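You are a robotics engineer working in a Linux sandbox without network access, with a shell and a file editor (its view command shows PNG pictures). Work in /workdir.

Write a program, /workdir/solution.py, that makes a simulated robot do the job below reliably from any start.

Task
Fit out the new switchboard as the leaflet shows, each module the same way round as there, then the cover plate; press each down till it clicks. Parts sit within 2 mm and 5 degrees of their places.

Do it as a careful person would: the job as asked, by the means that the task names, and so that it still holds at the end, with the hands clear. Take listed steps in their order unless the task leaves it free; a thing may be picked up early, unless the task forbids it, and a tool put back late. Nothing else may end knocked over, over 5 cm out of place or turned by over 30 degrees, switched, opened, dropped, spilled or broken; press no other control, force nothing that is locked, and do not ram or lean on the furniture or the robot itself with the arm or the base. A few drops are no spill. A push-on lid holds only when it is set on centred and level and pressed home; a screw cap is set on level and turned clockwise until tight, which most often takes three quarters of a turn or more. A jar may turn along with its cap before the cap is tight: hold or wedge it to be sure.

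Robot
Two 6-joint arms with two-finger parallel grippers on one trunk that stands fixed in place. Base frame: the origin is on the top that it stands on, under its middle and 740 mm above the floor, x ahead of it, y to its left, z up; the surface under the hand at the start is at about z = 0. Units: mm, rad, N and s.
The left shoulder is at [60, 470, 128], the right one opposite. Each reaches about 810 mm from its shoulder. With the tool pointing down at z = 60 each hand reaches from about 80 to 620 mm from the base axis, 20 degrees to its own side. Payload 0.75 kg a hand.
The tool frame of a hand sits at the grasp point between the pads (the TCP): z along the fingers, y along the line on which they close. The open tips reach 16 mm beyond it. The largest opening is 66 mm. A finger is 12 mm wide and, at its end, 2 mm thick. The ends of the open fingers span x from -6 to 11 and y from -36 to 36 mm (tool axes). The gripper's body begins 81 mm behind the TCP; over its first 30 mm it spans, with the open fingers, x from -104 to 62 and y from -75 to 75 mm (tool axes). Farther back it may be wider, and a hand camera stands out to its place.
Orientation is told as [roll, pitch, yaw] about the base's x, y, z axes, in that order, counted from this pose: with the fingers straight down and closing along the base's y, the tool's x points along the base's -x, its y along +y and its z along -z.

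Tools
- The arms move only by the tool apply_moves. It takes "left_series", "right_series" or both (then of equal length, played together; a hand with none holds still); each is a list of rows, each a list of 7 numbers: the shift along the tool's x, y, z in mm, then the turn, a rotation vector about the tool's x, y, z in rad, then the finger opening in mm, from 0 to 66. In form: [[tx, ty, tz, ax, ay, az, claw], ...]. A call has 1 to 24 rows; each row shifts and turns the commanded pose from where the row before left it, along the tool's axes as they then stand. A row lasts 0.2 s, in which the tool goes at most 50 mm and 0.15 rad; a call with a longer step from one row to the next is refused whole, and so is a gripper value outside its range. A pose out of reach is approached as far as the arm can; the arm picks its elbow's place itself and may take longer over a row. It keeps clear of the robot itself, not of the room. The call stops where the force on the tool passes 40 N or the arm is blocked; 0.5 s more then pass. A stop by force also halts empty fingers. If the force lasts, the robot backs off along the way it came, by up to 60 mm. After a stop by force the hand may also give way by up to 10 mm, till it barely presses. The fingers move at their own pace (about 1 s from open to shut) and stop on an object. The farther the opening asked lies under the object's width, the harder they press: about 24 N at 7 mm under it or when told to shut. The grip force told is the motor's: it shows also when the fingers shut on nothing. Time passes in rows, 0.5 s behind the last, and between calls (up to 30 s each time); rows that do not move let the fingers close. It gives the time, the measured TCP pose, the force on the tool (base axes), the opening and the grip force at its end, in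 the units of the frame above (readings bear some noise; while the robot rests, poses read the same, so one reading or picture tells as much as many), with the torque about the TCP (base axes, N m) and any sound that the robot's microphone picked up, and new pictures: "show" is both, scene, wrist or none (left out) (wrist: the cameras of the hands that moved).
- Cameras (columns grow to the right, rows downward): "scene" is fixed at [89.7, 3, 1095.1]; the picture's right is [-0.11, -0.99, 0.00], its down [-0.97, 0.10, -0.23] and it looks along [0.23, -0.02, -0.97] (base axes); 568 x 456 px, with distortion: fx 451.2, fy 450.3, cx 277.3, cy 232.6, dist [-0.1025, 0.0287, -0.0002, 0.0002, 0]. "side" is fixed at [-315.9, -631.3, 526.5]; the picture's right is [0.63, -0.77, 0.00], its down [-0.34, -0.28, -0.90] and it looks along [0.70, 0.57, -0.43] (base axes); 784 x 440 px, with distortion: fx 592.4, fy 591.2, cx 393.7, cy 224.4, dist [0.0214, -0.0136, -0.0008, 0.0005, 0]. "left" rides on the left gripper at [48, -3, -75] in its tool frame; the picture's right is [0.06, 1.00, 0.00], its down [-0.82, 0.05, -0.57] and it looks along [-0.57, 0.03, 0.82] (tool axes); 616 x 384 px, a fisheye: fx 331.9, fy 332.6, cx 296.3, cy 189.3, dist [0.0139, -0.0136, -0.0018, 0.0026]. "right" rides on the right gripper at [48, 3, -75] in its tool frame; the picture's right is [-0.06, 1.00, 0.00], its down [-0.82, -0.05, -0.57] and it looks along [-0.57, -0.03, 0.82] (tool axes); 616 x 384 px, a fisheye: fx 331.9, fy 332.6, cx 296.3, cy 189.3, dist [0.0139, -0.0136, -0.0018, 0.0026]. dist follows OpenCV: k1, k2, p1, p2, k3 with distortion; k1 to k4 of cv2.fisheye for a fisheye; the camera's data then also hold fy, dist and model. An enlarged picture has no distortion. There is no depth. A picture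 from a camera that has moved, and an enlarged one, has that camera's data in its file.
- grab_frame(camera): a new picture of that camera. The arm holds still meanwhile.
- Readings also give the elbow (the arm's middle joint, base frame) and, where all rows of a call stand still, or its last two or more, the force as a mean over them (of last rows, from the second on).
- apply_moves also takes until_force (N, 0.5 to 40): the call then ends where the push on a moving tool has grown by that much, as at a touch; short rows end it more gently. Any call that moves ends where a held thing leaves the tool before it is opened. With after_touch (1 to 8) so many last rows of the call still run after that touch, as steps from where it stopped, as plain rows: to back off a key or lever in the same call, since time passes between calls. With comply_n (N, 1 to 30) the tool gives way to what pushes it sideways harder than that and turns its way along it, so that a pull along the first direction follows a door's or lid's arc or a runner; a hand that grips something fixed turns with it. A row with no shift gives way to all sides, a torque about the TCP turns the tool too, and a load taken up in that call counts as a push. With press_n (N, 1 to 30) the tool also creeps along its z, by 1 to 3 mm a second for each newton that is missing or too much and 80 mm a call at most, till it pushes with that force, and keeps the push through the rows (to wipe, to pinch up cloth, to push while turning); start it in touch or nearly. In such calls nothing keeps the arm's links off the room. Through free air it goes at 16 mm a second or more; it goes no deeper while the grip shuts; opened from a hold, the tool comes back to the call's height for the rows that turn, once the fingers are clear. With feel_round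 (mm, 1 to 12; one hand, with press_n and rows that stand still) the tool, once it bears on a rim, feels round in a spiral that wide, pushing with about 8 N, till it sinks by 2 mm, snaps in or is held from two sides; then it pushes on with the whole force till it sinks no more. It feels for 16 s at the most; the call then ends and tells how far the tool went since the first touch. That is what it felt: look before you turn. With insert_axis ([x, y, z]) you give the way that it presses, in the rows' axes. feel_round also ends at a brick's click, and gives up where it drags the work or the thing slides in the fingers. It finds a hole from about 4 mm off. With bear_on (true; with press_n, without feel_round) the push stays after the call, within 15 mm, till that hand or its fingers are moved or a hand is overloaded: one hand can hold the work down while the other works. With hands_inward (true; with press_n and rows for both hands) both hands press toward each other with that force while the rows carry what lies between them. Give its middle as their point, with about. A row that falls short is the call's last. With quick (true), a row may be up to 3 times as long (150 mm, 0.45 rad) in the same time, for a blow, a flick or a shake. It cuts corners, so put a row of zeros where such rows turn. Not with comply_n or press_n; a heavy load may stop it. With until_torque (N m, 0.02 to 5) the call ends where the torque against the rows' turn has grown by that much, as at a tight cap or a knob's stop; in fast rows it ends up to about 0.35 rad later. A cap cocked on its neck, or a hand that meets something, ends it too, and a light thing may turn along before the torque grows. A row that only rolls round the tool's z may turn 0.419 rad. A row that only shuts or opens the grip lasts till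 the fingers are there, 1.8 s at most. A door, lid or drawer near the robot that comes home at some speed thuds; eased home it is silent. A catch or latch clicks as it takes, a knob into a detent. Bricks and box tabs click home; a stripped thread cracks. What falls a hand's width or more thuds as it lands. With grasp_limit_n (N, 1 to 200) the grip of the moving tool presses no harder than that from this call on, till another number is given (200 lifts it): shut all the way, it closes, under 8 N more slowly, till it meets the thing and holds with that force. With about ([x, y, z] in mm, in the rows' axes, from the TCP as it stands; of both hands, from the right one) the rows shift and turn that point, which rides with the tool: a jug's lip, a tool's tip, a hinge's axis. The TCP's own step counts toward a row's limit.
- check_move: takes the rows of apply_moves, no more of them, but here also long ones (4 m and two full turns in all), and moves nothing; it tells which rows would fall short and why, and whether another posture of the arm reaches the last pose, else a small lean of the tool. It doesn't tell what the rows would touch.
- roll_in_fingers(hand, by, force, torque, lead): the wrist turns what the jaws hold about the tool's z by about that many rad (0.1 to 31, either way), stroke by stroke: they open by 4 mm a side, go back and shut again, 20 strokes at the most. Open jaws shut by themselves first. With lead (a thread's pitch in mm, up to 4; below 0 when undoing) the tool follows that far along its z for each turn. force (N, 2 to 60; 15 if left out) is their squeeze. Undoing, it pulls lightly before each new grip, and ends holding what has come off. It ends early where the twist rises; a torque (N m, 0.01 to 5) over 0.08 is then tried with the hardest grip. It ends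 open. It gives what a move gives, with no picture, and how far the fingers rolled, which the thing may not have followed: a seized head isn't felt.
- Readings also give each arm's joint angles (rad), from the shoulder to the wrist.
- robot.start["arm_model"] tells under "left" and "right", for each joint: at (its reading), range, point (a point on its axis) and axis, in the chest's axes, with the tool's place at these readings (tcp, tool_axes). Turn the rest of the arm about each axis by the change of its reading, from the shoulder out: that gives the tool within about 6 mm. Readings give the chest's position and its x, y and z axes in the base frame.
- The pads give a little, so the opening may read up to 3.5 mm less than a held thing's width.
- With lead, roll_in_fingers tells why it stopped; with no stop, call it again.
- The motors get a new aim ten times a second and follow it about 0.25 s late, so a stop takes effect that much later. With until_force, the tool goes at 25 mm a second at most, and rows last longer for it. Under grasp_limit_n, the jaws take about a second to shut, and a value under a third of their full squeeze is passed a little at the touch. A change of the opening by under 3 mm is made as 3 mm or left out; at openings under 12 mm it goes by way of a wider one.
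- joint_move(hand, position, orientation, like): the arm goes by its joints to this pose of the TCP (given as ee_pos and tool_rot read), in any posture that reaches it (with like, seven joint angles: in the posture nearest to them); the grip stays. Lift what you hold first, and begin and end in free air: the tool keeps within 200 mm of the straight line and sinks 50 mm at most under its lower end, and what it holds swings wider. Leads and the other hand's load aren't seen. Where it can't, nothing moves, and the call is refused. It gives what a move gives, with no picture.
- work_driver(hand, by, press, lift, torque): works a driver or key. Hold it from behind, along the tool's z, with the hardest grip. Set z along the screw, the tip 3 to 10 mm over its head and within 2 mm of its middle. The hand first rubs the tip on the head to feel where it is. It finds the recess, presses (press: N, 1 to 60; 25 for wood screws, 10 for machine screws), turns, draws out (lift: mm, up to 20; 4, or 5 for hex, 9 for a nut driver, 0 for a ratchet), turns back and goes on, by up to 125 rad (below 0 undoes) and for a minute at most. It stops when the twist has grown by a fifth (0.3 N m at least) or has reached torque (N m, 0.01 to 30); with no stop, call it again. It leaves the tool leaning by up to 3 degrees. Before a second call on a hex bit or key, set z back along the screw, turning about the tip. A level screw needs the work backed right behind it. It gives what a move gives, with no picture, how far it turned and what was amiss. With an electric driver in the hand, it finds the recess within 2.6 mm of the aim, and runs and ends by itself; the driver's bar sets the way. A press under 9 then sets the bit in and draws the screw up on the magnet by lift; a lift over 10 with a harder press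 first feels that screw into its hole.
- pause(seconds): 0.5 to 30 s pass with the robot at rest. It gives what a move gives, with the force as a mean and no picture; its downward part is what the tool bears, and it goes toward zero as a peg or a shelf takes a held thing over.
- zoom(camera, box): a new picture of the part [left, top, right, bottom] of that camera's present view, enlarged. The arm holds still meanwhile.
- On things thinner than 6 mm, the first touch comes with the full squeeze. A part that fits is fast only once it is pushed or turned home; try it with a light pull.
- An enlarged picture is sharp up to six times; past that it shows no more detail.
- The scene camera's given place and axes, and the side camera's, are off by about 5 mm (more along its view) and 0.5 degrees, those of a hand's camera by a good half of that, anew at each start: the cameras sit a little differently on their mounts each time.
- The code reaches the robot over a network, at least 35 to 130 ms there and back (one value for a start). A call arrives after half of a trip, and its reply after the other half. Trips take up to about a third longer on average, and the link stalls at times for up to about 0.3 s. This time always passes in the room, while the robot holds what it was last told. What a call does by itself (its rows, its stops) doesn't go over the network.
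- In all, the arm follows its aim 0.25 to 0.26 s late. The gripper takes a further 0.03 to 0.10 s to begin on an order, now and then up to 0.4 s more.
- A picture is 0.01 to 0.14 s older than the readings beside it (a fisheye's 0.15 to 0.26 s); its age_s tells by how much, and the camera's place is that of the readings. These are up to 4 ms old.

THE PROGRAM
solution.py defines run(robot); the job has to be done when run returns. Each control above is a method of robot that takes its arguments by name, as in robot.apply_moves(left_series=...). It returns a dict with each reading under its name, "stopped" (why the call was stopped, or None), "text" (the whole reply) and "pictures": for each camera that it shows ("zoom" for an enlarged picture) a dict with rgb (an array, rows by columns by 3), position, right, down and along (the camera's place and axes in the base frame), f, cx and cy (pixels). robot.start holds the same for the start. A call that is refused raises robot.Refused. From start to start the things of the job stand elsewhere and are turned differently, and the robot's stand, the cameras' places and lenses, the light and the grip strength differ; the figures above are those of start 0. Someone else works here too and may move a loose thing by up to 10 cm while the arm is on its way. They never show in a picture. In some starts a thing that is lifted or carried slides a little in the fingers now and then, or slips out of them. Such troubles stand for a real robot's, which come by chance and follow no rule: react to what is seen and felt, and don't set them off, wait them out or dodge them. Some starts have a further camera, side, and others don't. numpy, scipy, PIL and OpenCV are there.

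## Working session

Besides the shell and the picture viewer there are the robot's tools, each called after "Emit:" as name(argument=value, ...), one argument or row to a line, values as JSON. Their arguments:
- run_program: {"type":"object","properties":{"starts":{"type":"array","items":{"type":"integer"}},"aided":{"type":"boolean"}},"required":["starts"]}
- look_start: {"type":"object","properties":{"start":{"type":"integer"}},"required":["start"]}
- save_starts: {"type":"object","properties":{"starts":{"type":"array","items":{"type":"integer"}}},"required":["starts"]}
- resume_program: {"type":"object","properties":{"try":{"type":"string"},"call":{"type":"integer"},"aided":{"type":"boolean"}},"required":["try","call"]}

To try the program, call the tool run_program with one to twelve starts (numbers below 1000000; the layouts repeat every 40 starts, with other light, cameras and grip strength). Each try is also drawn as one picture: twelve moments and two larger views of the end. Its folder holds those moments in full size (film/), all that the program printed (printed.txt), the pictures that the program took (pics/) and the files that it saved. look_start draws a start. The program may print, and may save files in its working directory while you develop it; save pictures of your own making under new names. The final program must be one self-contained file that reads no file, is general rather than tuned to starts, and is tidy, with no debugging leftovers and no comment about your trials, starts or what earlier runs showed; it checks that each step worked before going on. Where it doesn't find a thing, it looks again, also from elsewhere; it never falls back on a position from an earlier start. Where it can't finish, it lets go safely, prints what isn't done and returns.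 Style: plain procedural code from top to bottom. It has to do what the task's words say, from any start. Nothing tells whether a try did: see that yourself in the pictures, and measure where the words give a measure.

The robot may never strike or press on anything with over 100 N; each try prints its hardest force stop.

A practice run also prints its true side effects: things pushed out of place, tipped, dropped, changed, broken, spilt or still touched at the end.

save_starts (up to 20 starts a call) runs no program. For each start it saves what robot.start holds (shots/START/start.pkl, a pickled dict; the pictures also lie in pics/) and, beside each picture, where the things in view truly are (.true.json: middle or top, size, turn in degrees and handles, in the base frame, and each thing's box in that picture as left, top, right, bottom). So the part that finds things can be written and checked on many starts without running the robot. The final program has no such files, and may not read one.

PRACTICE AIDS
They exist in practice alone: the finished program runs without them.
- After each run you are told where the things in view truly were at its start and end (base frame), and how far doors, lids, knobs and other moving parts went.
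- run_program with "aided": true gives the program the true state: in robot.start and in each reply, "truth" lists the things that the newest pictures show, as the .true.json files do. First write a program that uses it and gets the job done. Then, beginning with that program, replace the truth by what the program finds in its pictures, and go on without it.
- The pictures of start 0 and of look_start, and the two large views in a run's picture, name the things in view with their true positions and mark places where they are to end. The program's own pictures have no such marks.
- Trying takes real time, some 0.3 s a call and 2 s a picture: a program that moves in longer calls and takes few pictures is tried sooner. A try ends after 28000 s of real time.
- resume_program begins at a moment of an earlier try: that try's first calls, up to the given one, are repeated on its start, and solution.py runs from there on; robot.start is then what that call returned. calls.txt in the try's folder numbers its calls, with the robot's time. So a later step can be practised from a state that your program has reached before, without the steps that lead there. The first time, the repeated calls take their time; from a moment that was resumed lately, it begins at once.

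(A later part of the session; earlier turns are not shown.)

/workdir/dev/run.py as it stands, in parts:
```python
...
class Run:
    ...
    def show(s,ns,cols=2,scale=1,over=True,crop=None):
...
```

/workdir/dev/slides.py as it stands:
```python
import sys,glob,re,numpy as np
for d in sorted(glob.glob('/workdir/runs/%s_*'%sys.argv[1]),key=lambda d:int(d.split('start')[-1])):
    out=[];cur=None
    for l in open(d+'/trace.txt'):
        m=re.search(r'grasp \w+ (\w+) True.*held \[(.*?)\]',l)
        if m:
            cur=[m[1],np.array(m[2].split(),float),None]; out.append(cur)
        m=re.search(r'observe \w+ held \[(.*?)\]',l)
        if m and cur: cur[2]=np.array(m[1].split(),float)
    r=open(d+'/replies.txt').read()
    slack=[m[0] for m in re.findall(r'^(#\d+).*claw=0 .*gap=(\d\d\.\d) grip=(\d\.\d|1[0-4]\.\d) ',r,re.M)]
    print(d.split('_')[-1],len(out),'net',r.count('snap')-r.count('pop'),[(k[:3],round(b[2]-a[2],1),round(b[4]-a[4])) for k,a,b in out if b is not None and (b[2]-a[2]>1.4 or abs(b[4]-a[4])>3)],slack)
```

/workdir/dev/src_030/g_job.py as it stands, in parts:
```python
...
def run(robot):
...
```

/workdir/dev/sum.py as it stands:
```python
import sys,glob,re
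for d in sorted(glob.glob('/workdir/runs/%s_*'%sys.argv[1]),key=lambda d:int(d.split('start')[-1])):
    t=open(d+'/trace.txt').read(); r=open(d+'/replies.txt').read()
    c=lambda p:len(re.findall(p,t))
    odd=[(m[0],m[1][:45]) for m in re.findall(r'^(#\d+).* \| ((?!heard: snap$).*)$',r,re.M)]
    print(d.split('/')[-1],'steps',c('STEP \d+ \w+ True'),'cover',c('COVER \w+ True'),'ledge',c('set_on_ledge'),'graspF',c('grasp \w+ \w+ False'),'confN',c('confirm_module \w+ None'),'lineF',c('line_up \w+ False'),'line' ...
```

Emit:
run_program(
  starts=[100,101,102,103,104,105,106,107,108,109,110,111],
)

```text
start 100: the program ran to its end; ended at 537 s after 472 calls; force stops 0; side effects: none; picture: runs/031_start100/film.png
truly, at the start (base frame, mm): switchboard box middle [373.0, -19.0, 24.0], turned 172.0 degrees; white switch module middle [417.0, 400.0, 20.0], turned -89.0 degrees; white switch module middle [334.0, 237.0, 20.0], turned -89.0 degrees; white switch module middle [419.0, 294.0, 20.0], turned -89.0 degrees; white switch module middle [331.0, 398.0, 20.0], turned -89.0 degrees; fan regulator module middle [335.0, 177.0, 24.0], turned -89.0 degrees; pilot lamp module middle [418.0, 347.0, 19.0], turned -89.0 degrees; red switch module middle [333.0, 292.0, 20.0], turned -89.0 degrees; socket module middle [421.0, 179.0, 18.0], turned -89.0 degrees; charger module middle [420.0, 239.0, 18.0], turned -89.0 degrees; blank module middle [332.0, 345.0, 18.0], turned -89.0 degrees; cover plate middle [310.0, -312.0, 22.0], turned -128.0 degrees; switchboard leaflet middle [627.0, 33.0, 133.0], turned -92.0 degrees; module tray middle [376.0, 284.0, 6.0], turned -89.0 degrees; cover tray middle [337.0, -308.0, 9.0], turned -106.0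 degrees
truly, at the end (base frame, mm): switchboard box middle [373.0, -19.0, 24.0], turned 172.0 degrees; white switch module middle [358.0, -45.0, 45.0], turned 172.0 degrees; white switch module middle [427.0, -54.0, 45.0], turned 172.0 degrees; white switch module middle [404.0, -51.0, 45.0], turned 172.0 degrees; white switch module middle [381.0, -48.0, 45.0], turned 172.0 degrees; fan regulator module middle [323.0, -40.0, 49.0], turned 172.0 degrees; pilot lamp module middle [436.0, 11.0, 44.0], turned 172.0 degrees; red switch module middle [413.0, 14.0, 45.0], turned 172.0 degrees; socket module middle [378.0, 19.0, 43.0], turned 172.0 degrees; charger module middle [343.0, 24.0, 43.0], turned 172.0 degrees; blank module middle [320.0, 27.0, 43.0], turned 172.0 degrees; cover plate middle [374.0, -14.0, 51.0], turned 172.0 degrees; cover tray middle [337.0, -308.0, 9.0], turned -106.0 degrees; module tray middle [376.0, 284.0, 6.0], turned -89.0 degrees; folded yellow baby t-shirt middle [270.0, -755.0, 30.0], turned -89.0 degrees; folded yellow baby t-shirt middle [278.0, -752.0, 10.0], turned -91.0 degrees

start 101: the program ran to its end; ended at 581 s after 502 calls; force stops 0; side effects: none; picture: runs/031_start101/film.png
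truly, at the start (base frame, mm): switchboard box middle [368.0, -45.0, 24.0], turned 91.0 degrees; white switch module middle [450.0, 377.0, 20.0], turned -91.0 degrees; white switch module middle [362.0, 217.0, 20.0], turned -91.0 degrees; white switch module middle [449.0, 271.0, 20.0], turned -91.0 degrees; white switch module middle [364.0, 378.0, 20.0], turned -91.0 degrees; fan regulator module middle [362.0, 157.0, 24.0], turned -91.0 degrees; pilot lamp module middle [449.0, 324.0, 19.0], turned -91.0 degrees; red switch module middle [363.0, 272.0, 20.0], turned -91.0 degrees; socket module middle [447.0, 156.0, 18.0], turned -91.0 degrees; charger module middle [448.0, 216.0, 18.0], turned -91.0 degrees; blank module middle [363.0, 325.0, 18.0], turned -91.0 degrees; cover plate middle [285.0, -330.0, 21.0], turned 3.0 degrees; switchboard leaflet middle [632.0, -73.0, 133.0], turned -90.0 degrees; module tray middle [405.0, 263.0, 6.0], turned -91.0 degrees; cover tray middle [336.0, -334.0, 9.0], turned -112.0 degrees
truly, at the end (base frame, mm): switchboard box middle [368.0, -45.0, 24.0], turned 92.0 degrees; white switch module middle [341.0, -58.0, 45.0], turned 91.0 degrees; white switch module middle [342.0, -81.0, 45.0], turned 91.0 degrees; white switch module middle [341.0, -34.0, 45.0], turned 91.0 degrees; white switch module middle [343.0, -105.0, 45.0], turned 91.0 degrees; fan regulator module middle [340.0, 1.0, 49.0], turned 91.0 degrees; pilot lamp module middle [409.0, -103.0, 44.0], turned 91.0 degrees; red switch module middle [408.0, -79.0, 45.0], turned 91.0 degrees; socket module middle [407.0, -44.0, 43.0], turned 92.0 degrees; charger module middle [406.0, -9.0, 43.0], turned 92.0 degrees; blank module middle [406.0, 15.0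, 43.0], turned 92.0 degrees; cover plate middle [374.0, -45.0, 51.0], turned 91.0 degrees; cover tray middle [336.0, -334.0, 9.0], turned -112.0 degrees; module tray middle [405.0, 263.0, 6.0], turned -91.0 degrees; folded yellow baby t-shirt middle [270.0, -755.0, 30.0], turned -89.0 degrees; folded yellow baby t-shirt middle [278.0, -752.0, 10.0], turned -91.0 degrees

start 102: the program ran to its end; ended at 576 s after 492 calls; force stops 0; side effects: none; picture: runs/031_start102/film.png
truly, at the start (base frame, mm): switchboard box middle [307.0, -24.0, 24.0], turned 164.0 degrees; white switch module middle [449.0, 395.0, 20.0], turned -101.0 degrees; white switch module middle [334.0, 254.0, 20.0], turned -101.0 degrees; white switch module middle [429.0, 291.0, 20.0], turned -101.0 degrees; white switch module middle [365.0, 412.0, 20.0], turned -101.0 degrees; fan regulator module middle [323.0, 195.0, 24.0], turned -101.0 degrees; pilot lamp module middle [439.0, 343.0, 19.0], turned -101.0 degrees; red switch module middle [345.0, 308.0, 20.0], turned -101.0 degrees; socket module middle [407.0, 178.0, 18.0], turned -101.0 degrees; charger module middle [419.0, 237.0, 18.0], turned -101.0 degrees; blank module middle [355.0, 360.0, 18.0], turned -101.0 degrees; cover plate middle [309.0, -404.0, 22.0], turned -162.0 degrees; module tray middle [385.0, 291.0, 6.0], turned -101.0 degrees; switchboard leaflet middle [629.0, -43.0, 133.0], turned -89.0 degrees; cover tray middle [336.0, -319.0, 9.0], turned -105.0 degrees
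truly, at the end (base frame, mm): switchboard box middle [307.0, -24.0, 24.0], turned 164.0 degrees; white switch module middle [288.0, -46.0, 45.0], turned 164.0 degrees; white switch module middle [311.0, -53.0, 45.0], turned 164.0 degrees; white switch module middle [356.0, -66.0, 45.0], turned 164.0 degrees; white switch module middle [333.0, -60.0, 45.0], turned 164.0 degrees; fan regulator module middle [254.0, -37.0, 49.0], turned 164.0 degrees; pilot lamp module middle [374.0, -3.0, 44.0], turned 164.0 degrees; red switch module middle [352.0, 4.0, 45.0], turned 164.0 degrees; socket module middle [318.0, 14.0, 43.0], turned 164.0 degrees; charger module middle [284.0, 23.0, 43.0], turned 164.0 degrees; blank module middle [262.0, 30.0, 43.0], turned 164.0 degrees; cover plate middle [309.0, -18.0, 51.0], turned -16.0 degrees; cover tray middle [336.0, -320.0, 9.0], turned -105.0 degrees; module tray middle [385.0, 291.0, 6.0], turned -101.0 degrees; folded yellow baby t-shirt middle [270.0, -755.0, 30.0], turned -89.0 degrees; folded yellow baby t-shirt middle [278.0, -752.0, 10.0], turned -91.0 degrees

start 103: the program ran to its end; ended at 466 s after 457 calls; force stops 0; side effects: none; picture: runs/031_start103/film.png
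truly, at the start (base frame, mm): switchboard box middle [326.0, -8.0, 24.0], turned -90.0 degrees; white switch module middle [419.0, 403.0, 20.0], turned -90.0 degrees; white switch module middle [333.0, 242.0, 20.0], turned -90.0 degrees; white switch module middle [419.0, 297.0, 20.0], turned -90.0 degrees; white switch module middle [333.0, 403.0, 20.0], turned -90.0 degrees; fan regulator module middle [333.0, 182.0, 24.0], turned -90.0 degrees; pilot lamp module middle [419.0, 350.0, 19.0], turned -90.0 degrees; red switch module middle [333.0, 297.0, 20.0], turned -90.0 degrees; socket module middle [419.0, 182.0, 18.0], turned -90.0 degrees; charger module middle [419.0, 242.0, 18.0], turned -90.0 degrees; blank module middle [333.0, 350.0, 18.0], turned -90.0 degrees; cover plate middle [252.0, -277.0, 19.0], turned 6.0 degrees; cover tray middle [301.0, -328.0, 9.0], turned -84.0 degrees; module tray middle [376.0, 288.0, 6.0], turned -90.0 degrees; folded yellow baby t-shirt middle [270.0, -755.0, 30.0], turned -89.0 degrees; folded yellow baby t-shirt middle [278.0, -752.0, 10.0], turned -91.0 degrees
truly, at the end (base frame, mm): switchboard box middle [326.0, -8.0, 24.0], turned -90.0 degrees; white switch module middle [353.0, -20.0, 45.0], turned -90.0 degrees; white switch module middle [353.0, 27.0, 45.0], turned -90.0 degrees; white switch module middle [353.0, 51.0, 45.0], turned -90.0 degrees; white switch module middle [353.0, 4.0, 45.0], turned -90.0 degrees; fan regulator module middle [353.0, -55.0, 49.0], turned -90.0 degrees; pilot lamp module middle [287.0, 51.0, 44.0], turned -90.0 degrees; red switch module middle [287.0, 28.0, 45.0], turned -90.0 degrees; socket module middle [287.0, -8.0, 43.0], turned -90.0 degrees; charger module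 middle [287.0, -43.0, 43.0], turned -90.0 degrees; blank module middle [287.0, -66.0, 43.0], turned -90.0 degrees; cover plate middle [320.0, -8.0, 51.0], turned -90.0 degrees; cover tray middle [301.0, -328.0, 9.0], turned -84.0 degrees; module tray middle [376.0, 288.0, 6.0], turned -90.0 degrees; folded yellow baby t-shirt middle [270.0, -755.0, 30.0], turned -89.0 degrees; folded yellow baby t-shirt middle [278.0, -752.0, 10.0], turned -91.0 degrees

start 104: the program ran to its end; ended at 497 s after 464 calls; force stops 0; side effects: none; picture: runs/031_start104/film.png
truly, at the start (base frame, mm): switchboard box middle [244.0, 23.0, 24.0], turned -106.0 degrees; white switch module middle [410.0, 451.0, 20.0], turned -82.0 degrees; white switch module middle [348.0, 280.0, 20.0], turned -82.0 degrees; white switch module middle [425.0, 347.0, 20.0], turned -82.0 degrees; white switch module middle [325.0, 439.0, 20.0], turned -82.0 degrees; fan regulator module middle [357.0, 220.0, 24.0], turned -82.0 degrees; pilot lamp module middle [418.0, 399.0, 19.0], turned -82.0 degrees; red switch module middle [340.0, 334.0, 20.0], turned -82.0 degrees; socket module middle [442.0, 233.0, 18.0], turned -82.0 degrees; charger module middle [433.0, 292.0, 18.0], turned -82.0 degrees; blank module middle [333.0, 387.0, 18.0], turned -82.0 degrees; cover plate middle [268.0, -351.0, 21.0], turned -159.0 degrees; cover tray middle [316.0, -272.0, 9.0], turned -89.0 degrees; folded yellow baby t-shirt middle [270.0, -705.0, 30.0], turned -89.0 degrees; folded yellow baby t-shirt middle [278.0, -702.0, 10.0], turned -91.0 degrees; module tray middle [384.0, 331.0, 6.0], turned -82.0 degrees
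truly, at the end (base frame, mm): switchboard box middle [244.0, 23.0, 24.0], turned -106.0 degrees; white switch module middle [273.0, 27.0, 45.0], turned -106.0 degrees; white switch module middle [287.0, 72.0, 45.0], turned -106.0 degrees; white switch module middle [280.0, 49.0, 45.0], turned -106.0 degrees; white switch module middle [267.0, 4.0, 45.0], turned -106.0 degrees; fan regulator module middle [257.0, -30.0, 49.0], turned -106.0 degrees; pilot lamp module middle [223.0, 90.0, 44.0], turned -106.0 degrees; red switch module middle [217.0, 68.0, 45.0], turned -106.0 degrees; socket module middle [207.0, 34.0, 43.0], turned -106.0 degrees; charger module middle [197.0, 0.0, 43.0], turned -106.0 degrees; blank module middle [190.0, -22.0, 43.0], turned -106.0 degrees; cover plate middle [238.0, 25.0, 51.0], turned -107.0 degrees; module tray middle [384.0, 331.0, 6.0], turned -82.0 degrees; cover tray middle [315.0, -267.0, 9.0], turned -90.0 degrees; folded yellow baby t-shirt middle [270.0, -705.0, 30.0], turned -89.0 degrees; folded yellow baby t-shirt middle [278.0, -702.0, 10.0], turned -91.0 degrees

start 105: the program ran to its end; ended at 486 s after 428 calls; force stops 0; side effects: none; picture: runs/031_start105/film.png
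truly, at the start (base frame, mm): switchboard box middle [261.0, 21.0, 24.0], turned -165.0 degrees; white switch module middle [316.0, 442.0, 20.0], turned -89.0 degrees; white switch module middle [234.0, 279.0, 20.0], turned -89.0 degrees; white switch module middle [318.0, 336.0, 20.0], turned -89.0 degrees; white switch module middle [230.0, 440.0, 20.0], turned -89.0 degrees; fan regulator module middle [235.0, 219.0, 24.0], turned -89.0 degrees; pilot lamp module middle [317.0, 389.0, 19.0], turned -89.0 degrees; red switch module middle [232.0, 334.0, 20.0], turned -89.0 degrees; socket module middle [321.0, 221.0, 18.0], turned -89.0 degrees; charger module middle [320.0, 281.0, 18.0], turned -89.0 degrees; blank module middle [231.0, 387.0, 18.0], turned -89.0 degrees; cover plate middle [175.0, -248.0, 22.0], turned 133.0 degrees; module tray middle [276.0, 326.0, 6.0], turned -89.0 degrees; cover tray middle [223.0, -253.0, 9.0], turned -85.0 degrees; folded yellow baby t-shirt middle [170.0, -705.0, 30.0], turned -89.0 degrees; folded yellow baby t-shirt middle [178.0, -702.0, 10.0], turned -91.0 degrees
truly, at the end (base frame, mm): switchboard box middle [261.0, 21.0, 24.0], turned -166.0 degrees; white switch module middle [257.0, -8.0, 45.0], turned -166.0 degrees; white switch module middle [279.0, -2.0, 45.0], turned -166.0 degrees; white switch module middle [302.0, 4.0, 45.0], turned -166.0 degrees; white switch module middle [325.0, 10.0, 45.0], turned -166.0 degrees; fan regulator module middle [223.0, -17.0, 49.0], turned -165.0 degrees; pilot lamp module middle [308.0, 74.0, 44.0], turned -166.0 degrees; red switch module middle [286.0, 68.0, 45.0], turned -166.0 degrees; socket module middle [252.0, 59.0, 43.0], turned -166.0 degrees;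 charger module middle [217.0, 50.0, 43.0], turned -166.0 degrees; blank module middle [195.0, 44.0, 43.0], turned -165.0 degrees; cover plate middle [260.0, 27.0, 51.0], turned -166.0 degrees; module tray middle [276.0, 326.0, 6.0], turned -89.0 degrees; cover tray middle [223.0, -253.0, 9.0], turned -85.0 degrees; folded yellow baby t-shirt middle [170.0, -705.0, 30.0], turned -89.0 degrees; folded yellow baby t-shirt middle [178.0, -702.0, 10.0], turned -91.0 degrees

start 106: the program ran to its end; ended at 499 s after 440 calls; force stops 0; side effects: none; picture: runs/031_start106/film.png
truly, at the start (base frame, mm): switchboard box middle [370.0, -17.0, 24.0], turned -80.0 degrees; white switch module middle [418.0, 399.0, 20.0], turned -89.0 degrees; white switch module middle [334.0, 237.0, 20.0], turned -89.0 degrees; white switch module middle [419.0, 293.0, 20.0], turned -89.0 degrees; white switch module middle [332.0, 398.0, 20.0], turned -89.0 degrees; fan regulator module middle [334.0, 177.0, 24.0], turned -89.0 degrees; pilot lamp module middle [418.0, 346.0, 19.0], turned -89.0 degrees; red switch module middle [333.0, 292.0, 20.0], turned -89.0 degrees; socket module middle [420.0, 178.0, 18.0], turned -89.0 degrees; charger module middle [420.0, 238.0, 18.0], turned -89.0 degrees; blank module middle [332.0, 345.0, 18.0], turned -89.0 degrees; cover plate middle [261.0, -294.0, 20.0], turned 103.0 degrees; module tray middle [376.0, 283.0, 6.0], turned -89.0 degrees; switchboard leaflet middle [618.0, -34.0, 133.0], turned -89.0 degrees; cover tray middle [323.0, -322.0, 9.0], turned -90.0 degrees
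truly, at the end (base frame, mm): switchboard box middle [370.0, -17.0, 24.0], turned -80.0 degrees; white switch module middle [395.0, -1.0, 45.0], turned -80.0 degrees; white switch module middle [391.0, 22.0, 45.0], turned -80.0 degrees; white switch module middle [387.0, 45.0, 45.0], turned -80.0 degrees; white switch module middle [399.0, -24.0, 45.0], turned -81.0 degrees; fan regulator module middle [404.0, -59.0, 49.0], turned -80.0 degrees; pilot lamp module middle [322.0, 35.0, 44.0], turned -81.0 degrees; red switch module middle [326.0, 11.0, 45.0], turned -81.0 degrees; socket module middle [332.0, -23.0, 43.0], turned -81.0 degrees; charger module middle [337.0, -58.0, 43.0], turned -80.0 degrees; blank module middle [341.0, -81.0, 43.0], turned -81.0 degrees; cover plate middle [364.0, -18.0, 51.0], turned -81.0 degrees; cover tray middle [323.0, -322.0, 9.0], turned -90.0 degrees; module tray middle [376.0, 283.0, 6.0], turned -89.0 degrees; folded yellow baby t-shirt middle [270.0, -755.0, 30.0], turned -89.0 degrees; folded yellow baby t-shirt middle [278.0, -752.0, 10.0], turned -91.0 degrees

start 107: the program ran to its end; ended at 517 s after 452 calls; force stops 0; side effects: none; picture: runs/031_start107/film.png
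truly, at the start (base frame, mm): switchboard box middle [304.0, -22.0, 24.0], turned -15.0 degrees; white switch module middle [444.0, 366.0, 20.0], turned -91.0 degrees; white switch module middle [356.0, 206.0, 20.0], turned -91.0 degrees; white switch module middle [443.0, 260.0, 20.0], turned -91.0 degrees; white switch module middle [358.0, 367.0, 20.0], turned -91.0 degrees; fan regulator module middle [355.0, 146.0, 24.0], turned -91.0 degrees; pilot lamp module middle [443.0, 313.0, 19.0], turned -91.0 degrees; red switch module middle [357.0, 261.0, 20.0], turned -91.0 degrees; socket module middle [441.0, 145.0, 18.0], turned -91.0 degrees; charger module middle [442.0, 205.0, 18.0], turned -91.0 degrees; blank module middle [357.0, 314.0, 18.0], turned -91.0 degrees; cover plate middle [242.0, -243.0, 15.0], turned 2.0 degrees; module tray middle [399.0, 252.0, 6.0], turned -91.0 degrees; switchboard leaflet middle [618.0, -27.0, 133.0], turned -90.0 degrees; cover tray middle [347.0, -315.0, 9.0], turned -89.0 degrees
truly, at the end (base frame, mm): switchboard box middle [304.0, -22.0, 24.0], turned -15.0 degrees; white switch module middle [255.0, 20.0, 45.0], turned -15.0 degrees; white switch module middle [300.0, 8.0, 45.0], turned -15.0 degrees; white switch module middle [323.0, 1.0, 45.0], turned -15.0 degrees; white switch module middle [277.0, 14.0, 45.0], turned -15.0 degrees; fan regulator module middle [357.0, -8.0, 49.0], turned -15.0 degrees; pilot lamp module middle [237.0, -44.0, 44.0], turned -15.0 degrees; red switch module middle [260.0, -50.0, 45.0], turned -15.0 degrees; socket module middle [294.0, -59.0, 43.0], turned -15.0 degrees; charger module middle [328.0, -68.0, 43.0], turned -15.0 degrees; blank module middle [351.0, -75.0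, 43.0], turned -15.0 degrees; cover plate middle [303.0, -27.0, 51.0], turned -15.0 degrees; cover tray middle [347.0, -316.0, 9.0], turned -88.0 degrees; module tray middle [399.0, 252.0, 6.0], turned -91.0 degrees; folded yellow baby t-shirt middle [270.0, -755.0, 30.0], turned -89.0 degrees; folded yellow baby t-shirt middle [278.0, -752.0, 10.0], turned -91.0 degrees

start 108: the program ran to its end; ended at 485 s after 452 calls; force stops 0; side effects: none; picture: runs/031_start108/film.png
truly, at the start (base frame, mm): switchboard box middle [306.0, 30.0, 24.0], turned -103.0 degrees; white switch module middle [376.0, 455.0, 20.0], turned -93.0 degrees; white switch module middle [281.0, 300.0, 20.0], turned -93.0 degrees; white switch module middle [370.0, 349.0, 20.0], turned -93.0 degrees; white switch module middle [291.0, 460.0, 20.0], turned -93.0 degrees; fan regulator module middle [277.0, 240.0, 24.0], turned -93.0 degrees; pilot lamp module middle [373.0, 402.0, 19.0], turned -93.0 degrees; red switch module middle [284.0, 354.0, 20.0], turned -93.0 degrees; socket module middle [363.0, 235.0, 18.0], turned -93.0 degrees; charger module middle [367.0, 294.0, 18.0], turned -93.0 degrees; blank module middle [287.0, 407.0, 18.0], turned -93.0 degrees; cover plate middle [182.0, -269.0, 18.0], turned -57.0 degrees; cover tray middle [271.0, -263.0, 9.0], turned -85.0 degrees; folded yellow baby t-shirt middle [220.0, -705.0, 30.0], turned -89.0 degrees; folded yellow baby t-shirt middle [228.0, -702.0, 10.0], turned -91.0 degrees; module tray middle [327.0, 343.0, 6.0], turned -93.0 degrees
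truly, at the end (base frame, mm): switchboard box middle [306.0, 30.0, 24.0], turned -103.0 degrees; white switch module middle [341.0, 58.0, 45.0], turned -103.0 degrees; white switch module middle [335.0, 35.0, 45.0], turned -103.0 degrees; white switch module middle [346.0, 81.0, 45.0], turned -103.0 degrees; white switch module middle [330.0, 12.0, 45.0], turned -102.0 degrees; fan regulator module middle [323.0, -22.0, 49.0], turned -103.0 degrees; pilot lamp module middle [281.0, 96.0, 44.0], turned -103.0 degrees; red switch module middle [276.0, 73.0, 45.0], turned -103.0 degrees; socket module middle [268.0, 38.0, 43.0], turned -103.0 degrees; charger module middle [261.0, 4.0, 43.0], turned -103.0 degrees; blank module middle [256.0, -19.0, 43.0], turned -103.0 degrees; cover plate middle [301.0, 31.0, 51.0], turned -102.0 degrees; module tray middle [327.0, 343.0, 6.0], turned -93.0 degrees; cover tray middle [271.0, -262.0, 9.0], turned -85.0 degrees; folded yellow baby t-shirt middle [220.0, -705.0, 30.0], turned -89.0 degrees; folded yellow baby t-shirt middle [228.0, -702.0, 10.0], turned -91.0 degrees

start 109: the program ran to its end; ended at 447 s after 415 calls; force stops 0; side effects: none; picture: runs/031_start109/film.png
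truly, at the start (base frame, mm): switchboard box middle [231.0, -23.0, 24.0], turned 11.0 degrees; white switch module middle [446.0, 406.0, 20.0], turned -88.0 degrees; white switch module middle [365.0, 243.0, 20.0], turned -88.0 degrees; white switch module middle [449.0, 300.0, 20.0], turned -88.0 degrees; white switch module middle [360.0, 404.0, 20.0], turned -88.0 degrees; fan regulator module middle [366.0, 183.0, 24.0], turned -88.0 degrees; pilot lamp module middle [447.0, 353.0, 19.0], turned -88.0 degrees; red switch module middle [363.0, 298.0, 20.0], turned -88.0 degrees; socket module middle [452.0, 186.0, 18.0], turned -88.0 degrees; charger module middle [451.0, 246.0, 18.0], turned -88.0 degrees; blank module middle [361.0, 351.0, 18.0], turned -88.0 degrees; cover plate middle [336.0, -323.0, 19.0], turned 17.0 degrees; module tray middle [406.0, 290.0, 6.0], turned -88.0 degrees; switchboard leaflet middle [626.0, -36.0, 133.0], turned -92.0 degrees; cover tray middle [355.0, -288.0, 9.0], turned -91.0 degrees
truly, at the end (base frame, mm): switchboard box middle [231.0, -23.0, 24.0], turned 11.0 degrees; white switch module middle [214.0, 1.0, 45.0], turned 11.0 degrees; white switch module middle [168.0, -8.0, 45.0], turned 11.0 degrees; white switch module middle [191.0, -3.0, 45.0], turned 11.0 degrees; white switch module middle [237.0, 6.0, 45.0], turned 11.0 degrees; fan regulator module middle [272.0, 13.0, 49.0], turned 11.0 degrees; pilot lamp module middle [181.0, -73.0, 44.0], turned 11.0 degrees; red switch module middle [204.0, -68.0, 45.0], turned 11.0 degrees; socket module middle [238.0, -61.0, 43.0], turned 11.0 degrees; charger module middle [273.0, -55.0, 43.0], turned 11.0 degrees; blank module middle [296.0, -50.0, 43.0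], turned 11.0 degrees; cover plate middle [232.0, -29.0, 51.0], turned 11.0 degrees; cover tray middle [355.0, -288.0, 9.0], turned -91.0 degrees; module tray middle [406.0, 290.0, 6.0], turned -88.0 degrees; folded yellow baby t-shirt middle [270.0, -755.0, 30.0], turned -89.0 degrees; folded yellow baby t-shirt middle [278.0, -752.0, 10.0], turned -91.0 degrees

start 110: the program ran to its end; ended at 503 s after 445 calls; force stops 0; side effects: none; picture: runs/031_start110/film.png
truly, at the start (base frame, mm): switchboard box middle [310.0, -12.0, 24.0], turned -10.0 degrees; white switch module middle [395.0, 397.0, 20.0], turned -77.0 degrees; white switch module middle [346.0, 222.0, 20.0], turned -77.0 degrees; white switch module middle [418.0, 294.0, 20.0], turned -77.0 degrees; white switch module middle [311.0, 379.0, 20.0], turned -77.0 degrees; fan regulator module middle [359.0, 163.0, 24.0], turned -77.0 degrees; pilot lamp module middle [406.0, 346.0, 19.0], turned -77.0 degrees; red switch module middle [334.0, 275.0, 20.0], turned -77.0 degrees; socket module middle [443.0, 182.0, 18.0], turned -77.0 degrees; charger module middle [430.0, 240.0, 18.0], turned -77.0 degrees; blank module middle [322.0, 327.0, 18.0], turned -77.0 degrees; cover plate middle [242.0, -239.0, 16.0], turned -17.0 degrees; switchboard leaflet middle [620.0, -30.0, 133.0], turned -90.0 degrees; module tray middle [378.0, 276.0, 6.0], turned -77.0 degrees; cover tray middle [335.0, -296.0, 9.0], turned -109.0 degrees
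truly, at the end (base frame, mm): switchboard box middle [310.0, -12.0, 24.0], turned -10.0 degrees; white switch module middle [280.0, 21.0, 45.0], turned -11.0 degrees; white switch module middle [326.0, 13.0, 45.0], turned -10.0 degrees; white switch module middle [257.0, 25.0, 45.0], turned -11.0 degrees; white switch module middle [303.0, 17.0, 45.0], turned -11.0 degrees; fan regulator module middle [361.0, 6.0, 49.0], turned -10.0 degrees; pilot lamp module middle [245.0, -39.0, 44.0], turned -10.0 degrees; red switch module middle [268.0, -44.0, 45.0], turned -11.0 degrees; socket module middle [303.0, -50.0, 43.0], turned -10.0 degrees; charger module middle [337.0, -56.0, 43.0], turned -10.0 degrees; blank module middle [361.0, -61.0, 43.0], turned -10.0 degrees; cover plate middle [309.0, -18.0, 51.0], turned 170.0 degrees; cover tray middle [335.0, -296.0, 9.0], turned -109.0 degrees; module tray middle [378.0, 276.0, 6.0], turned -77.0 degrees; folded yellow baby t-shirt middle [270.0, -755.0, 30.0], turned -89.0 degrees; folded yellow baby t-shirt middle [278.0, -752.0, 10.0], turned -91.0 degrees

start 111: the program ran to its end; ended at 651 s after 504 calls; force stops 0; side effects: none; picture: runs/031_start111/film.png
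truly, at the start (base frame, mm): switchboard box middle [346.0, -32.0, 24.0], turned 80.0 degrees; white switch module middle [441.0, 399.0, 20.0], turned -90.0 degrees; white switch module middle [356.0, 238.0, 20.0], turned -90.0 degrees; white switch module middle [442.0, 293.0, 20.0], turned -90.0 degrees; white switch module middle [355.0, 399.0, 20.0], turned -90.0 degrees; fan regulator module middle [356.0, 178.0, 24.0], turned -90.0 degrees; pilot lamp module middle [441.0, 346.0, 19.0], turned -90.0 degrees; red switch module middle [356.0, 293.0, 20.0], turned -90.0 degrees; socket module middle [442.0, 178.0, 18.0], turned -90.0 degrees; charger module middle [442.0, 238.0, 18.0], turned -90.0 degrees; blank module middle [355.0, 346.0, 18.0], turned -90.0 degrees; cover plate middle [359.0, -417.0, 22.0], turned 94.0 degrees; module tray middle [399.0, 284.0, 6.0], turned -90.0 degrees; switchboard leaflet middle [622.0, -31.0, 133.0], turned -91.0 degrees; cover tray middle [353.0, -319.0, 9.0], turned -92.0 degrees
truly, at the end (base frame, mm): switchboard box middle [346.0, -32.0, 24.0], turned 80.0 degrees; white switch module middle [317.0, -39.0, 45.0], turned 80.0 degrees; white switch module middle [313.0, -62.0, 45.0], turned 80.0 degrees; white switch module middle [308.0, -85.0, 45.0], turned 80.0 degrees; white switch module middle [321.0, -16.0, 45.0], turned 80.0 degrees; fan regulator module middle [328.0, 19.0, 49.0], turned 80.0 degrees; pilot lamp module middle [373.0, -97.0, 44.0], turned 80.0 degrees; red switch module middle [378.0, -74.0, 45.0], turned 80.0 degrees; socket module middle [384.0, -39.0, 43.0], turned 80.0 degrees; charger module middle [390.0, -4.0, 43.0], turned 80.0 degrees; blank module middle [395.0, 19.0,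 43.0], turned 80.0 degrees; cover plate middle [352.0, -33.0, 51.0], turned 80.0 degrees; cover tray middle [353.0, -319.0, 9.0], turned -92.0 degrees; module tray middle [399.0, 284.0, 6.0], turned -90.0 degrees; folded yellow baby t-shirt middle [270.0, -755.0, 30.0], turned -89.0 degrees; folded yellow baby t-shirt middle [278.0, -752.0, 10.0], turned -91.0 degrees
```

```bash
cd /workdir; python3 -W ignore dev/sum.py 031; python3 dev/slides.py 031; grep -n -B14 -A3 "observe False" runs/030_start90/trace.txt | cut -c1-200 | head -90
```

```text
031_start100 steps 10 cover 1 ledge 1 graspF 0 confN 0 lineF 0 line 13 feed 10 press 11 calls 472 obsF 0 putback 0 [('#425', 'stopped in row 4 (right hand): the held thing')]
031_start101 steps 10 cover 1 ledge 2 graspF 0 confN 0 lineF 0 line 14 feed 10 press 11 calls 502 obsF 0 putback 0 []
031_start102 steps 10 cover 1 ledge 0 graspF 1 confN 3 lineF 0 line 12 feed 10 press 11 calls 492 obsF 0 putback 0 []
031_start103 steps 10 cover 1 ledge 0 graspF 0 confN 0 lineF 0 line 12 feed 10 press 11 calls 457 obsF 0 putback 0 []
031_start104 steps 10 cover 1 ledge 0 graspF 0 confN 0 lineF 0 line 12 feed 10 press 11 calls 464 obsF 0 putback 0 []
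031_start105 steps 10 cover 1 ledge 0 graspF 0 confN 0 lineF 0 line 12 feed 10 press 11 calls 428 obsF 0 putback 0 []
031_start106 steps 10 cover 1 ledge 0 graspF 0 confN 0 lineF 0 line 12 feed 10 press 11 calls 440 obsF 0 putback 0 []
031_start107 steps 10 cover 1 ledge 0 graspF 0 confN 0 lineF 0 line 12 feed 10 press 11 calls 452 obsF 0 putback 0 []
031_start108 steps 10 cover 1 ledge 0 graspF 0 confN 0 lineF 0 line 12 feed 10 press 11 calls 452 obsF 0 putback 0 []
031_start109 steps 10 cover 1 ledge 0 graspF 0 confN 0 lineF 0 line 12 feed 10 press 11 calls 415 obsF 0 putback 0 []
031_start110 steps 10 cover 1 ledge 0 graspF 0 confN 0 lineF 0 line 12 feed 10 press 11 calls 445 obsF 0 putback 0 []
031_start111 steps 10 cover 1 ledge 1 graspF 1 confN 4 lineF 0 line 13 feed 10 press 11 calls 504 obsF 0 putback 0 []
start100 13 net 11 [('whi', np.float64(2.8), 2), ('whi', np.float64(1.5), 0), ('whi', np.float64(4.8), -6)] []
start101 13 net 11 [('soc', np.float64(2.9), -2), ('bla', np.float64(1.4), 1)] []
start102 11 net 11 [('whi', np.float64(1.5), -1), ('pil', np.float64(3.0), -1), ('cha', np.float64(3.8), 1)] []
start103 11 net 11 [] []
start104 11 net 11 [('whi', np.float64(4.2), 0), ('pil', np.float64(2.2), -1), ('red', np.float64(3.6), -1)] []
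start105 11 net 11 [] []
start106 11 net 11 [] []
start107 11 net 11 [] []
start108 11 net 11 [('pil', np.float64(1.9), -1)] []
start109 11 net 11 [] []
start110 11 net 11 [('red', np.float64(3.8), -2)] ['#252']
start111 12 net 11 [] []
445-#376    fit blank 0.24/m1.00/25 [245.3 -23.8  76.    0.3   0.9   5. ]
446-#376    fit box9 0.74/m0.78/536 [339.1 -15.1  47.8  -0.2  -0.    4.9]
447-#376    find in 376 box9 0.74/m0.78/c1.00/535 [339.1 -15.1  47.8  -0.2  -0.    4.9] | 0.18/m0.07/c0.55/134 [334.1  -6.5  49.3   1.    1.   -1.2]
448-#376 observe True held [-1.1  0.  -5.7 -0.1  0.1 -0.2] at [-92.5  -0.9  34.4   0.4   0.4   0.2]
449-#377 hold_over 5.0 -> [ 0.9 -0.3  3.2  0.1  0.3  0.1] F=1.1
450-#379    fit blank 0.95/m1.00/93 [244.7 -22.8  67.8   0.2   0.1   5. ]
451-#379    fit blank 0.95/m1.00/93 [244.7 -22.8  67.8   0.2   0.1   5. ]
452-#379    fit blank 0.95/m1.00/93 [244.7 -22.8  67.8   0.2   0.1   5. ]
453-#379    fit blank 0.24/m1.00/20 [244.6 -22.8  63.4   0.1   0.4   4.8]
454-#379    fit blank 0.35/m1.00/29 [243.2 -22.7  62.4   0.2   0.8   5. ]
455-#379    fit blank 0.56/m1.00/48 [242.7 -23.   62.6   0.1   2.4   4.9]
456-#379    fit blank 0.33/m1.00/27 [243.1 -22.9  61.7   0.1   0.2   4.9]
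457-#379    fit box9 0.61/m0.68/451 [338.8 -15.4  47.9  -0.2  -0.1   4.9]
458-#379    find in 379 box9 0.61/m0.69/c1.00/451 [338.8 -15.4  47.9  -0.2  -0.1   4.9] | 0.34/m0.26/c1.00/235 [328.7 -16.2  47.6  -0.    0.1   5. ]
459:#379 observe False held [-1.2  0.  -5.7 -0.1  0.3 -0.2] at [-94.7   0.3  20.1   0.3   0.2   0.1]
460-#379 line_up left False F=-0.3
461-#383    find in 383 box9 0.85/m0.90/c1.00/548 [339.  -14.7  48.    0.1   0.    5. ] | 0.85/m0.91/c1.00/548 [339.  -14.7  48.    0.1   0.    5. ]
462-#383 seek_box left True F=2.0
--
479-#389    fit blank 0.26/m1.00/28 [244.4 -24.1  77.1  -0.3   0.    5. ]
480-#389    fit blank 0.12/m1.00/12 [244.  -24.2  75.7  -0.2   0.3   4.9]
481-#389    fit box9 0.75/m0.79/548 [339.2 -15.   47.8  -0.1   0.    5. ]
482-#389 observe True held [-1.2  0.  -5.7 -0.1  0.2 -0.1] at [-93.6  -0.9  35.5  -0.1   0.1   0.1]
483-#390 hold_over 5.0 -> [-0.9  0.4  5.8  0.2  0.  -0.1] F=3.7
484-#392    fit blank 0.95/m1.00/92 [243.5 -22.5  70.2   0.2   0.    4.9]
485-#392    fit blank 0.95/m1.00/92 [243.5 -22.5  70.2   0.2  -0.    4.9]
486-#392    fit blank 0.95/m1.00/92 [243.5 -22.5  70.2   0.2   0.    4.9]
487-#392    fit blank 0.36/m1.00/31 [243.2 -22.5  62.1   0.1  -0.2   4.8]
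488-#392    fit blank 0.26/m1.00/28 [241.6 -22.7  65.9   0.1   0.6   4.8]
489-#392    fit blank 0.51/m1.00/46 [241.5 -22.5  65.    0.1   2.4   4.8]
490-#392    fit blank 0.16/m1.00/13 [241.3 -22.6  62.6   0.1  -0.2   4.8]
491-#392    fit box9 0.61/m0.67/456 [338.7 -15.4  48.1  -0.1  -0.1   4.9]
492-#392    find in 392 box9 0.63/m0.70/c1.00/466 [338.6 -15.4  48.3  -0.3   0.1   4.9] | 0.40/m0.29/c1.00/266 [325.  -16.5  47.8   0.    0.1   4.9]
493:#392 observe False held [-1.2  0.  -5.7 -0.1  0.2 -0.1] at [-96.    0.9  22.4   0.3   0.   -0.1]
494-#392 line_up left False F=3.0
495-#397    find in 397 box9 0.90/m0.95/c1.00/557 [339.1 -14.8  48.4   0.3   0.1   5. ] | 0.29/m0.18/c1.00/203 [351.7 -13.4  44.3  -1.1   1.8   9. ]
496-#397 seek_box left True F=1.7
--
514-#403    fit blank 0.29/m1.00/31 [242.6 -26.6  72.8   0.1   0.3   5.2]
515-#403    fit box9 0.68/m0.72/508 [338.8 -15.2  47.9  -0.1   0.    5. ]
516-#403    find in 403 box9 0.68/m0.73/c1.00/511 [338.8 -15.2  47.9  -0.1   0.    5. ] | 0.25/m0.16/c0.50/196 [336.7  -5.7  49.5  -3.6   1.2   0.2]
517-#403 observe True held [-1.2  0.  -5.7 -0.2  0.2 -0.2] at [-95.3  -2.9  31.5   0.3  -0.    0.3]
518-#404 hold_over 15.0 -> [-0.8 -1.   8.   0.5  0.2 -0.2] F=0.0
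519-#406    fit blank 0.94/m1.00/92 [243.1 -24.5  73.9   0.2   0.3   4.9]
520-#406    fit blank 0.95/m1.00/93 [243.1 -24.5  73.9   0.3   0.3   4.9]
521-#406    fit blank 0.94/m1.00/92 [243.1 -24.5  73.9   0.3   0.3   4.9]
522-#406    fit blank 0.26/m1.00/27 [242.9 -24.5  70.9   0.2   0.2   4.8]
523-#406    fit blank 0.29/m1.00/31 [241.2 -24.6  69.8   0.3   0.5   4.9]
524-#406    fit blank 0.25/m1.00/27 [241.2 -24.5  68.2   0.3   0.6   4.8]
525-#406    fit blank 0.26/m1.00/27 [241.3 -24.5  67.9   0.3   0.5   4.8]
526-#406    fit box9 0.62/m0.69/465 [338.7 -15.1  47.6  -0.1   0.1   5. ]
527-#406    find in 406 box9 0.64/m0.70/c1.00/477 [338.7 -15.1  47.7  -0.1   0.1   5. ] | 0.42/m0.29/c1.00/287 [324.9 -16.2  47.5  -0.1   0.2   5. ]
528:#406 observe False held [-1.2  0.  -5.7 -0.2  0.1 -0.2] at [-96.2  -1.   26.    0.4   0.3  -0.1]
529-#406 line_up left False F=-0.1
530-#410    find in 410 box9 0.87/m0.95/c1.00/550 [339.2 -14.9  48.2   0.2  -0.    4.9] | 0.63/m0.55/c1.00/379 [337.7 -14.7  47.7   2.6   0.2   4.5]
531-#410 seek_box left True F=1.2
```

```bash
cd /workdir && python3 -W ignore - <<'E'
exec(open('/workdir/dev/run.py').read()); R=Run('030_start90'); R.show([379],1,2,True)
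E
grep -v "   find\|   fit" runs/030_start90/trace.txt | sed -n '/#406 line_up/,/STEP 9/p' | cut -c1-160; echo; grep -v "   find\|   fit" runs/031_start100/trace.txt | awk -F'[# ]' '$2>=412 && $2<=445' | cut -c1-170; grep "^#42[3-7] " -A1 runs/031_start100/replies.txt | cut -c1-300; echo; grep "^#25[0-4] " -A1 runs/031_start110/replies.txt | cut -c1-250
```

```text
#406 line_up left False F=-0.1
#410 seek_box left True F=1.2
#410 set_on_ledge left False F=1.2
#417 put_back left None F=-4.1
#417 plan lengthwise to right 5.0 [-95.   0.]
#420 confirm_module left [348.  377.6  19.8   0.5   0.  -97.9] F=3.3
#420 plan lengthwise to right 5.0 [-95.   0.]
#433 grasp left blank True gap 43.0 lean 0 held [ 0.1  0.  -6.6  0.2 -0.1  0.3]
#435 hold_over 34.0 -> [-2.7 -0.5 26.   0.9 -0.2 -0.5] F=-1.3
#437 observe True held [-0.7  0.1 -6.9  0.3 -0.1 -0.1] at [-96.8  -0.9  44.3   1.   -0.4  -0.1]
#438 hold_over 15.0 -> [ 4.3  0.6 14.4  0.5 -0.   0.2] F=0.2
#440 observe True held [-0.8  0.1 -6.8  0.4 -0.1 -0.1] at [-90.7   0.5  32.1   0.7   0.3   0.3]
#441 hold_over 15.0 -> [ 0.   0.1 10.5  0.2  0.3  0. ] F=-0.9
#443 observe True held [-0.8  0.2 -6.6  0.3 -0.  -0. ] at [-94.5   0.5  27.   -0.   -0.4  -0.1]
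#444 hold_over 5.0 -> [-0.4 -0.2  8.2 -0.2 -0.3  0.1] F=0.7
#446 observe True held [-0.7  0.1 -6.9  0.4 -0.1 -0.1] at [-95.1   0.3  25.6  -0.3  -0.6  -0.1]
#446 line_up left True F=-0.1
#447 hold_over -3.0 -> [ 0.3 -0.2  1.9 -0.6 -0.  -0.1] F=3.6
#449 set_on_ledge left True F=-1.8
#451 plan direct 0.0 None
#454 confirm_module right [228.5 -32.3  65.2   0.2  -0.3   4.6] F=-2.1
#454 plan direct 0.0 None
#464 grasp right blank True gap 43.0 lean 0 held [-1.   0.  -6.8  0.   0.2  0.1]
#466 hold_over 50.0 -> [ 1.7 -3.5 53.9  0.6  0.1 -0.5] F=-2.6
#468 observe True held [-1.  -0.1 -7.2  0.   0.1  0. ] at [ 58.4 -36.4  54.2   0.7  -0.2  -0.2]
#469 hold_over 29.0 -> [ 0.   2.2 32.7  0.5 -0.2  0.4] F=1.7
#471 observe True held [-1.1 -0.1 -7.1  0.1  0.   0. ] at [ 57.9 -30.8  31.9   0.5   0.2   0.5]
#471 line_up right True F=2.4
#472 hold_over 25.9 -> [-0.2  0.3 26.5 -0.3 -0.   0. ] F=3.5
#473 hold_over 20.5 -> [ 0.   1.1 20.3 -0.2 -0.2 -0. ] F=3.0
#474 hold_over 16.8 -> [ 0.6 -1.  16.3 -0.   0.2  0. ] F=2.4
#475 hold_over 12.8 -> [ 0.2 -0.7 10.7  0.2  0.1  0.1] F=3.1
#475 feed_in True
#476 hold_over 5.1 -> [-0.1 -0.5  8.7 -0.1 -0.4 -0. ] F=3.9
#478 insert_module right True F=0.2
#485 press_on right True F=3.5
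#485 seat_module right 0.0 F=3.5
#485 fit_module STEP 9 right True

#424 grasp right cover True gap 20.1 lean -7 held [   1.1   -0.    -5.2    0.2   -7.1 -179.9]
#425 carry_cover right False F=1.9
#436 grasp right cover True gap 20.1 lean -7 held [   0.6   -0.    -3.5    0.    -7.6 -179.9]
#442 hold_over 80.0 -> [-1.2  2.8 76.1  0.2 -0.2 -0.3] F=-3.8
#444 observe True held [   0.5   -0.    -3.6   -0.    -7.4 -179.9] at [-2.  -0.3 77.4  0.  -0.1 -0.2]
#445 hold_over 40.0 -> [-1.4 -0.2 38.1  0.4 -0.3  0.2] F=-0.2
#423 t=None w=0.0+1.8 grab_frame right
#424 t=489.0 w=0.0+1.4 apply_moves right rows=1 claw=0 p=[308.4, -310.3, 31.3] rot=[0.039, -0.163, 0.838] F=[-0.4, 0.4, 3.1] gap=20.1 grip=30.1 q=[0.511, -0.047, 0.0, 2.358, 0.14, 0.695, -0.431]
#425 t=490.9 w=0.0+2.2 apply_moves right rows=5 claw=0 p=[306.9, -309.7, 113.3] rot=[0.049, -0.168, 0.843] F=[3.5, 1.8, 1.9] gap=0.0 grip=23.4 q=[0.506, -0.222, 0.0, 2.217, 0.119, 1.009, -0.398] | stopped in row 4 (right hand): the held thing left the tool; the commanded pose is now the measured one
#426 t=492.1 w=0.0+1.1 apply_moves right rows=1 claw=66 p=[305.9, -310.2, 128.9] rot=[0.054, -0.157, 0.845] F=[1.3, 0.4, -4.0] gap=66.0 grip=0.0 q=[0.506, -0.241, 0.0, 2.176, 0.117, 1.077, -0.393]
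#427 t=492.9 w=0.0+0.8 apply_moves right rows=1 claw=66 p=[308.3, -308.5, 137.3] rot=[0.051, -0.178, 0.855] F=[0.4, 1.5, -4.6] gap=66.0 grip=0.0 q=[0.503, -0.251, 0.0, 2.162, 0.122, 1.084, -0.407]
#428 t=493.9 w=0.0+1.0 pause 

#250 t=None w=0.0+1.4 grab_frame left
#251 t=284.6 w=0.0+2.0 apply_moves left rows=1 claw=0 p=[334.4, 273.6, 30.5] rot=[0.054, -0.1, -1.541] F=[1.9, -1.5, 5.1] gap=42.8 grip=32.3 q=[0.592, 0.093, 0.0, 2.175, 0.07, 0.775, -0.995]
#252 t=286.0 w=0.0+1.9 apply_moves left rows=4 claw=0 p=[335.2, 276.2, 122.9] rot=[0.059, -0.089, -1.517] F=[1.7, -0.9, -5.5] gap=43.7 grip=0.0 q=[0.593, -0.073, 0.0, 2.021, 0.038, 1.094, -0.937]
#253 t=288.1 w=0.0+2.5 pause 
#254 t=291.1 w=0.0+4.0 apply_moves left rows=12 claw=0 p=[269.5, -48.6, 101.2] rot=[0.061, -0.188, -0.344] F=[-4.3, 14.5, -2.5] gap=42.8 grip=32.8 q=[1.253, 0.733, 0.0, 0.883, -0.187, 1.459, 0.93]
#255 t=292.2 w=0.0+1.5 pause 
```

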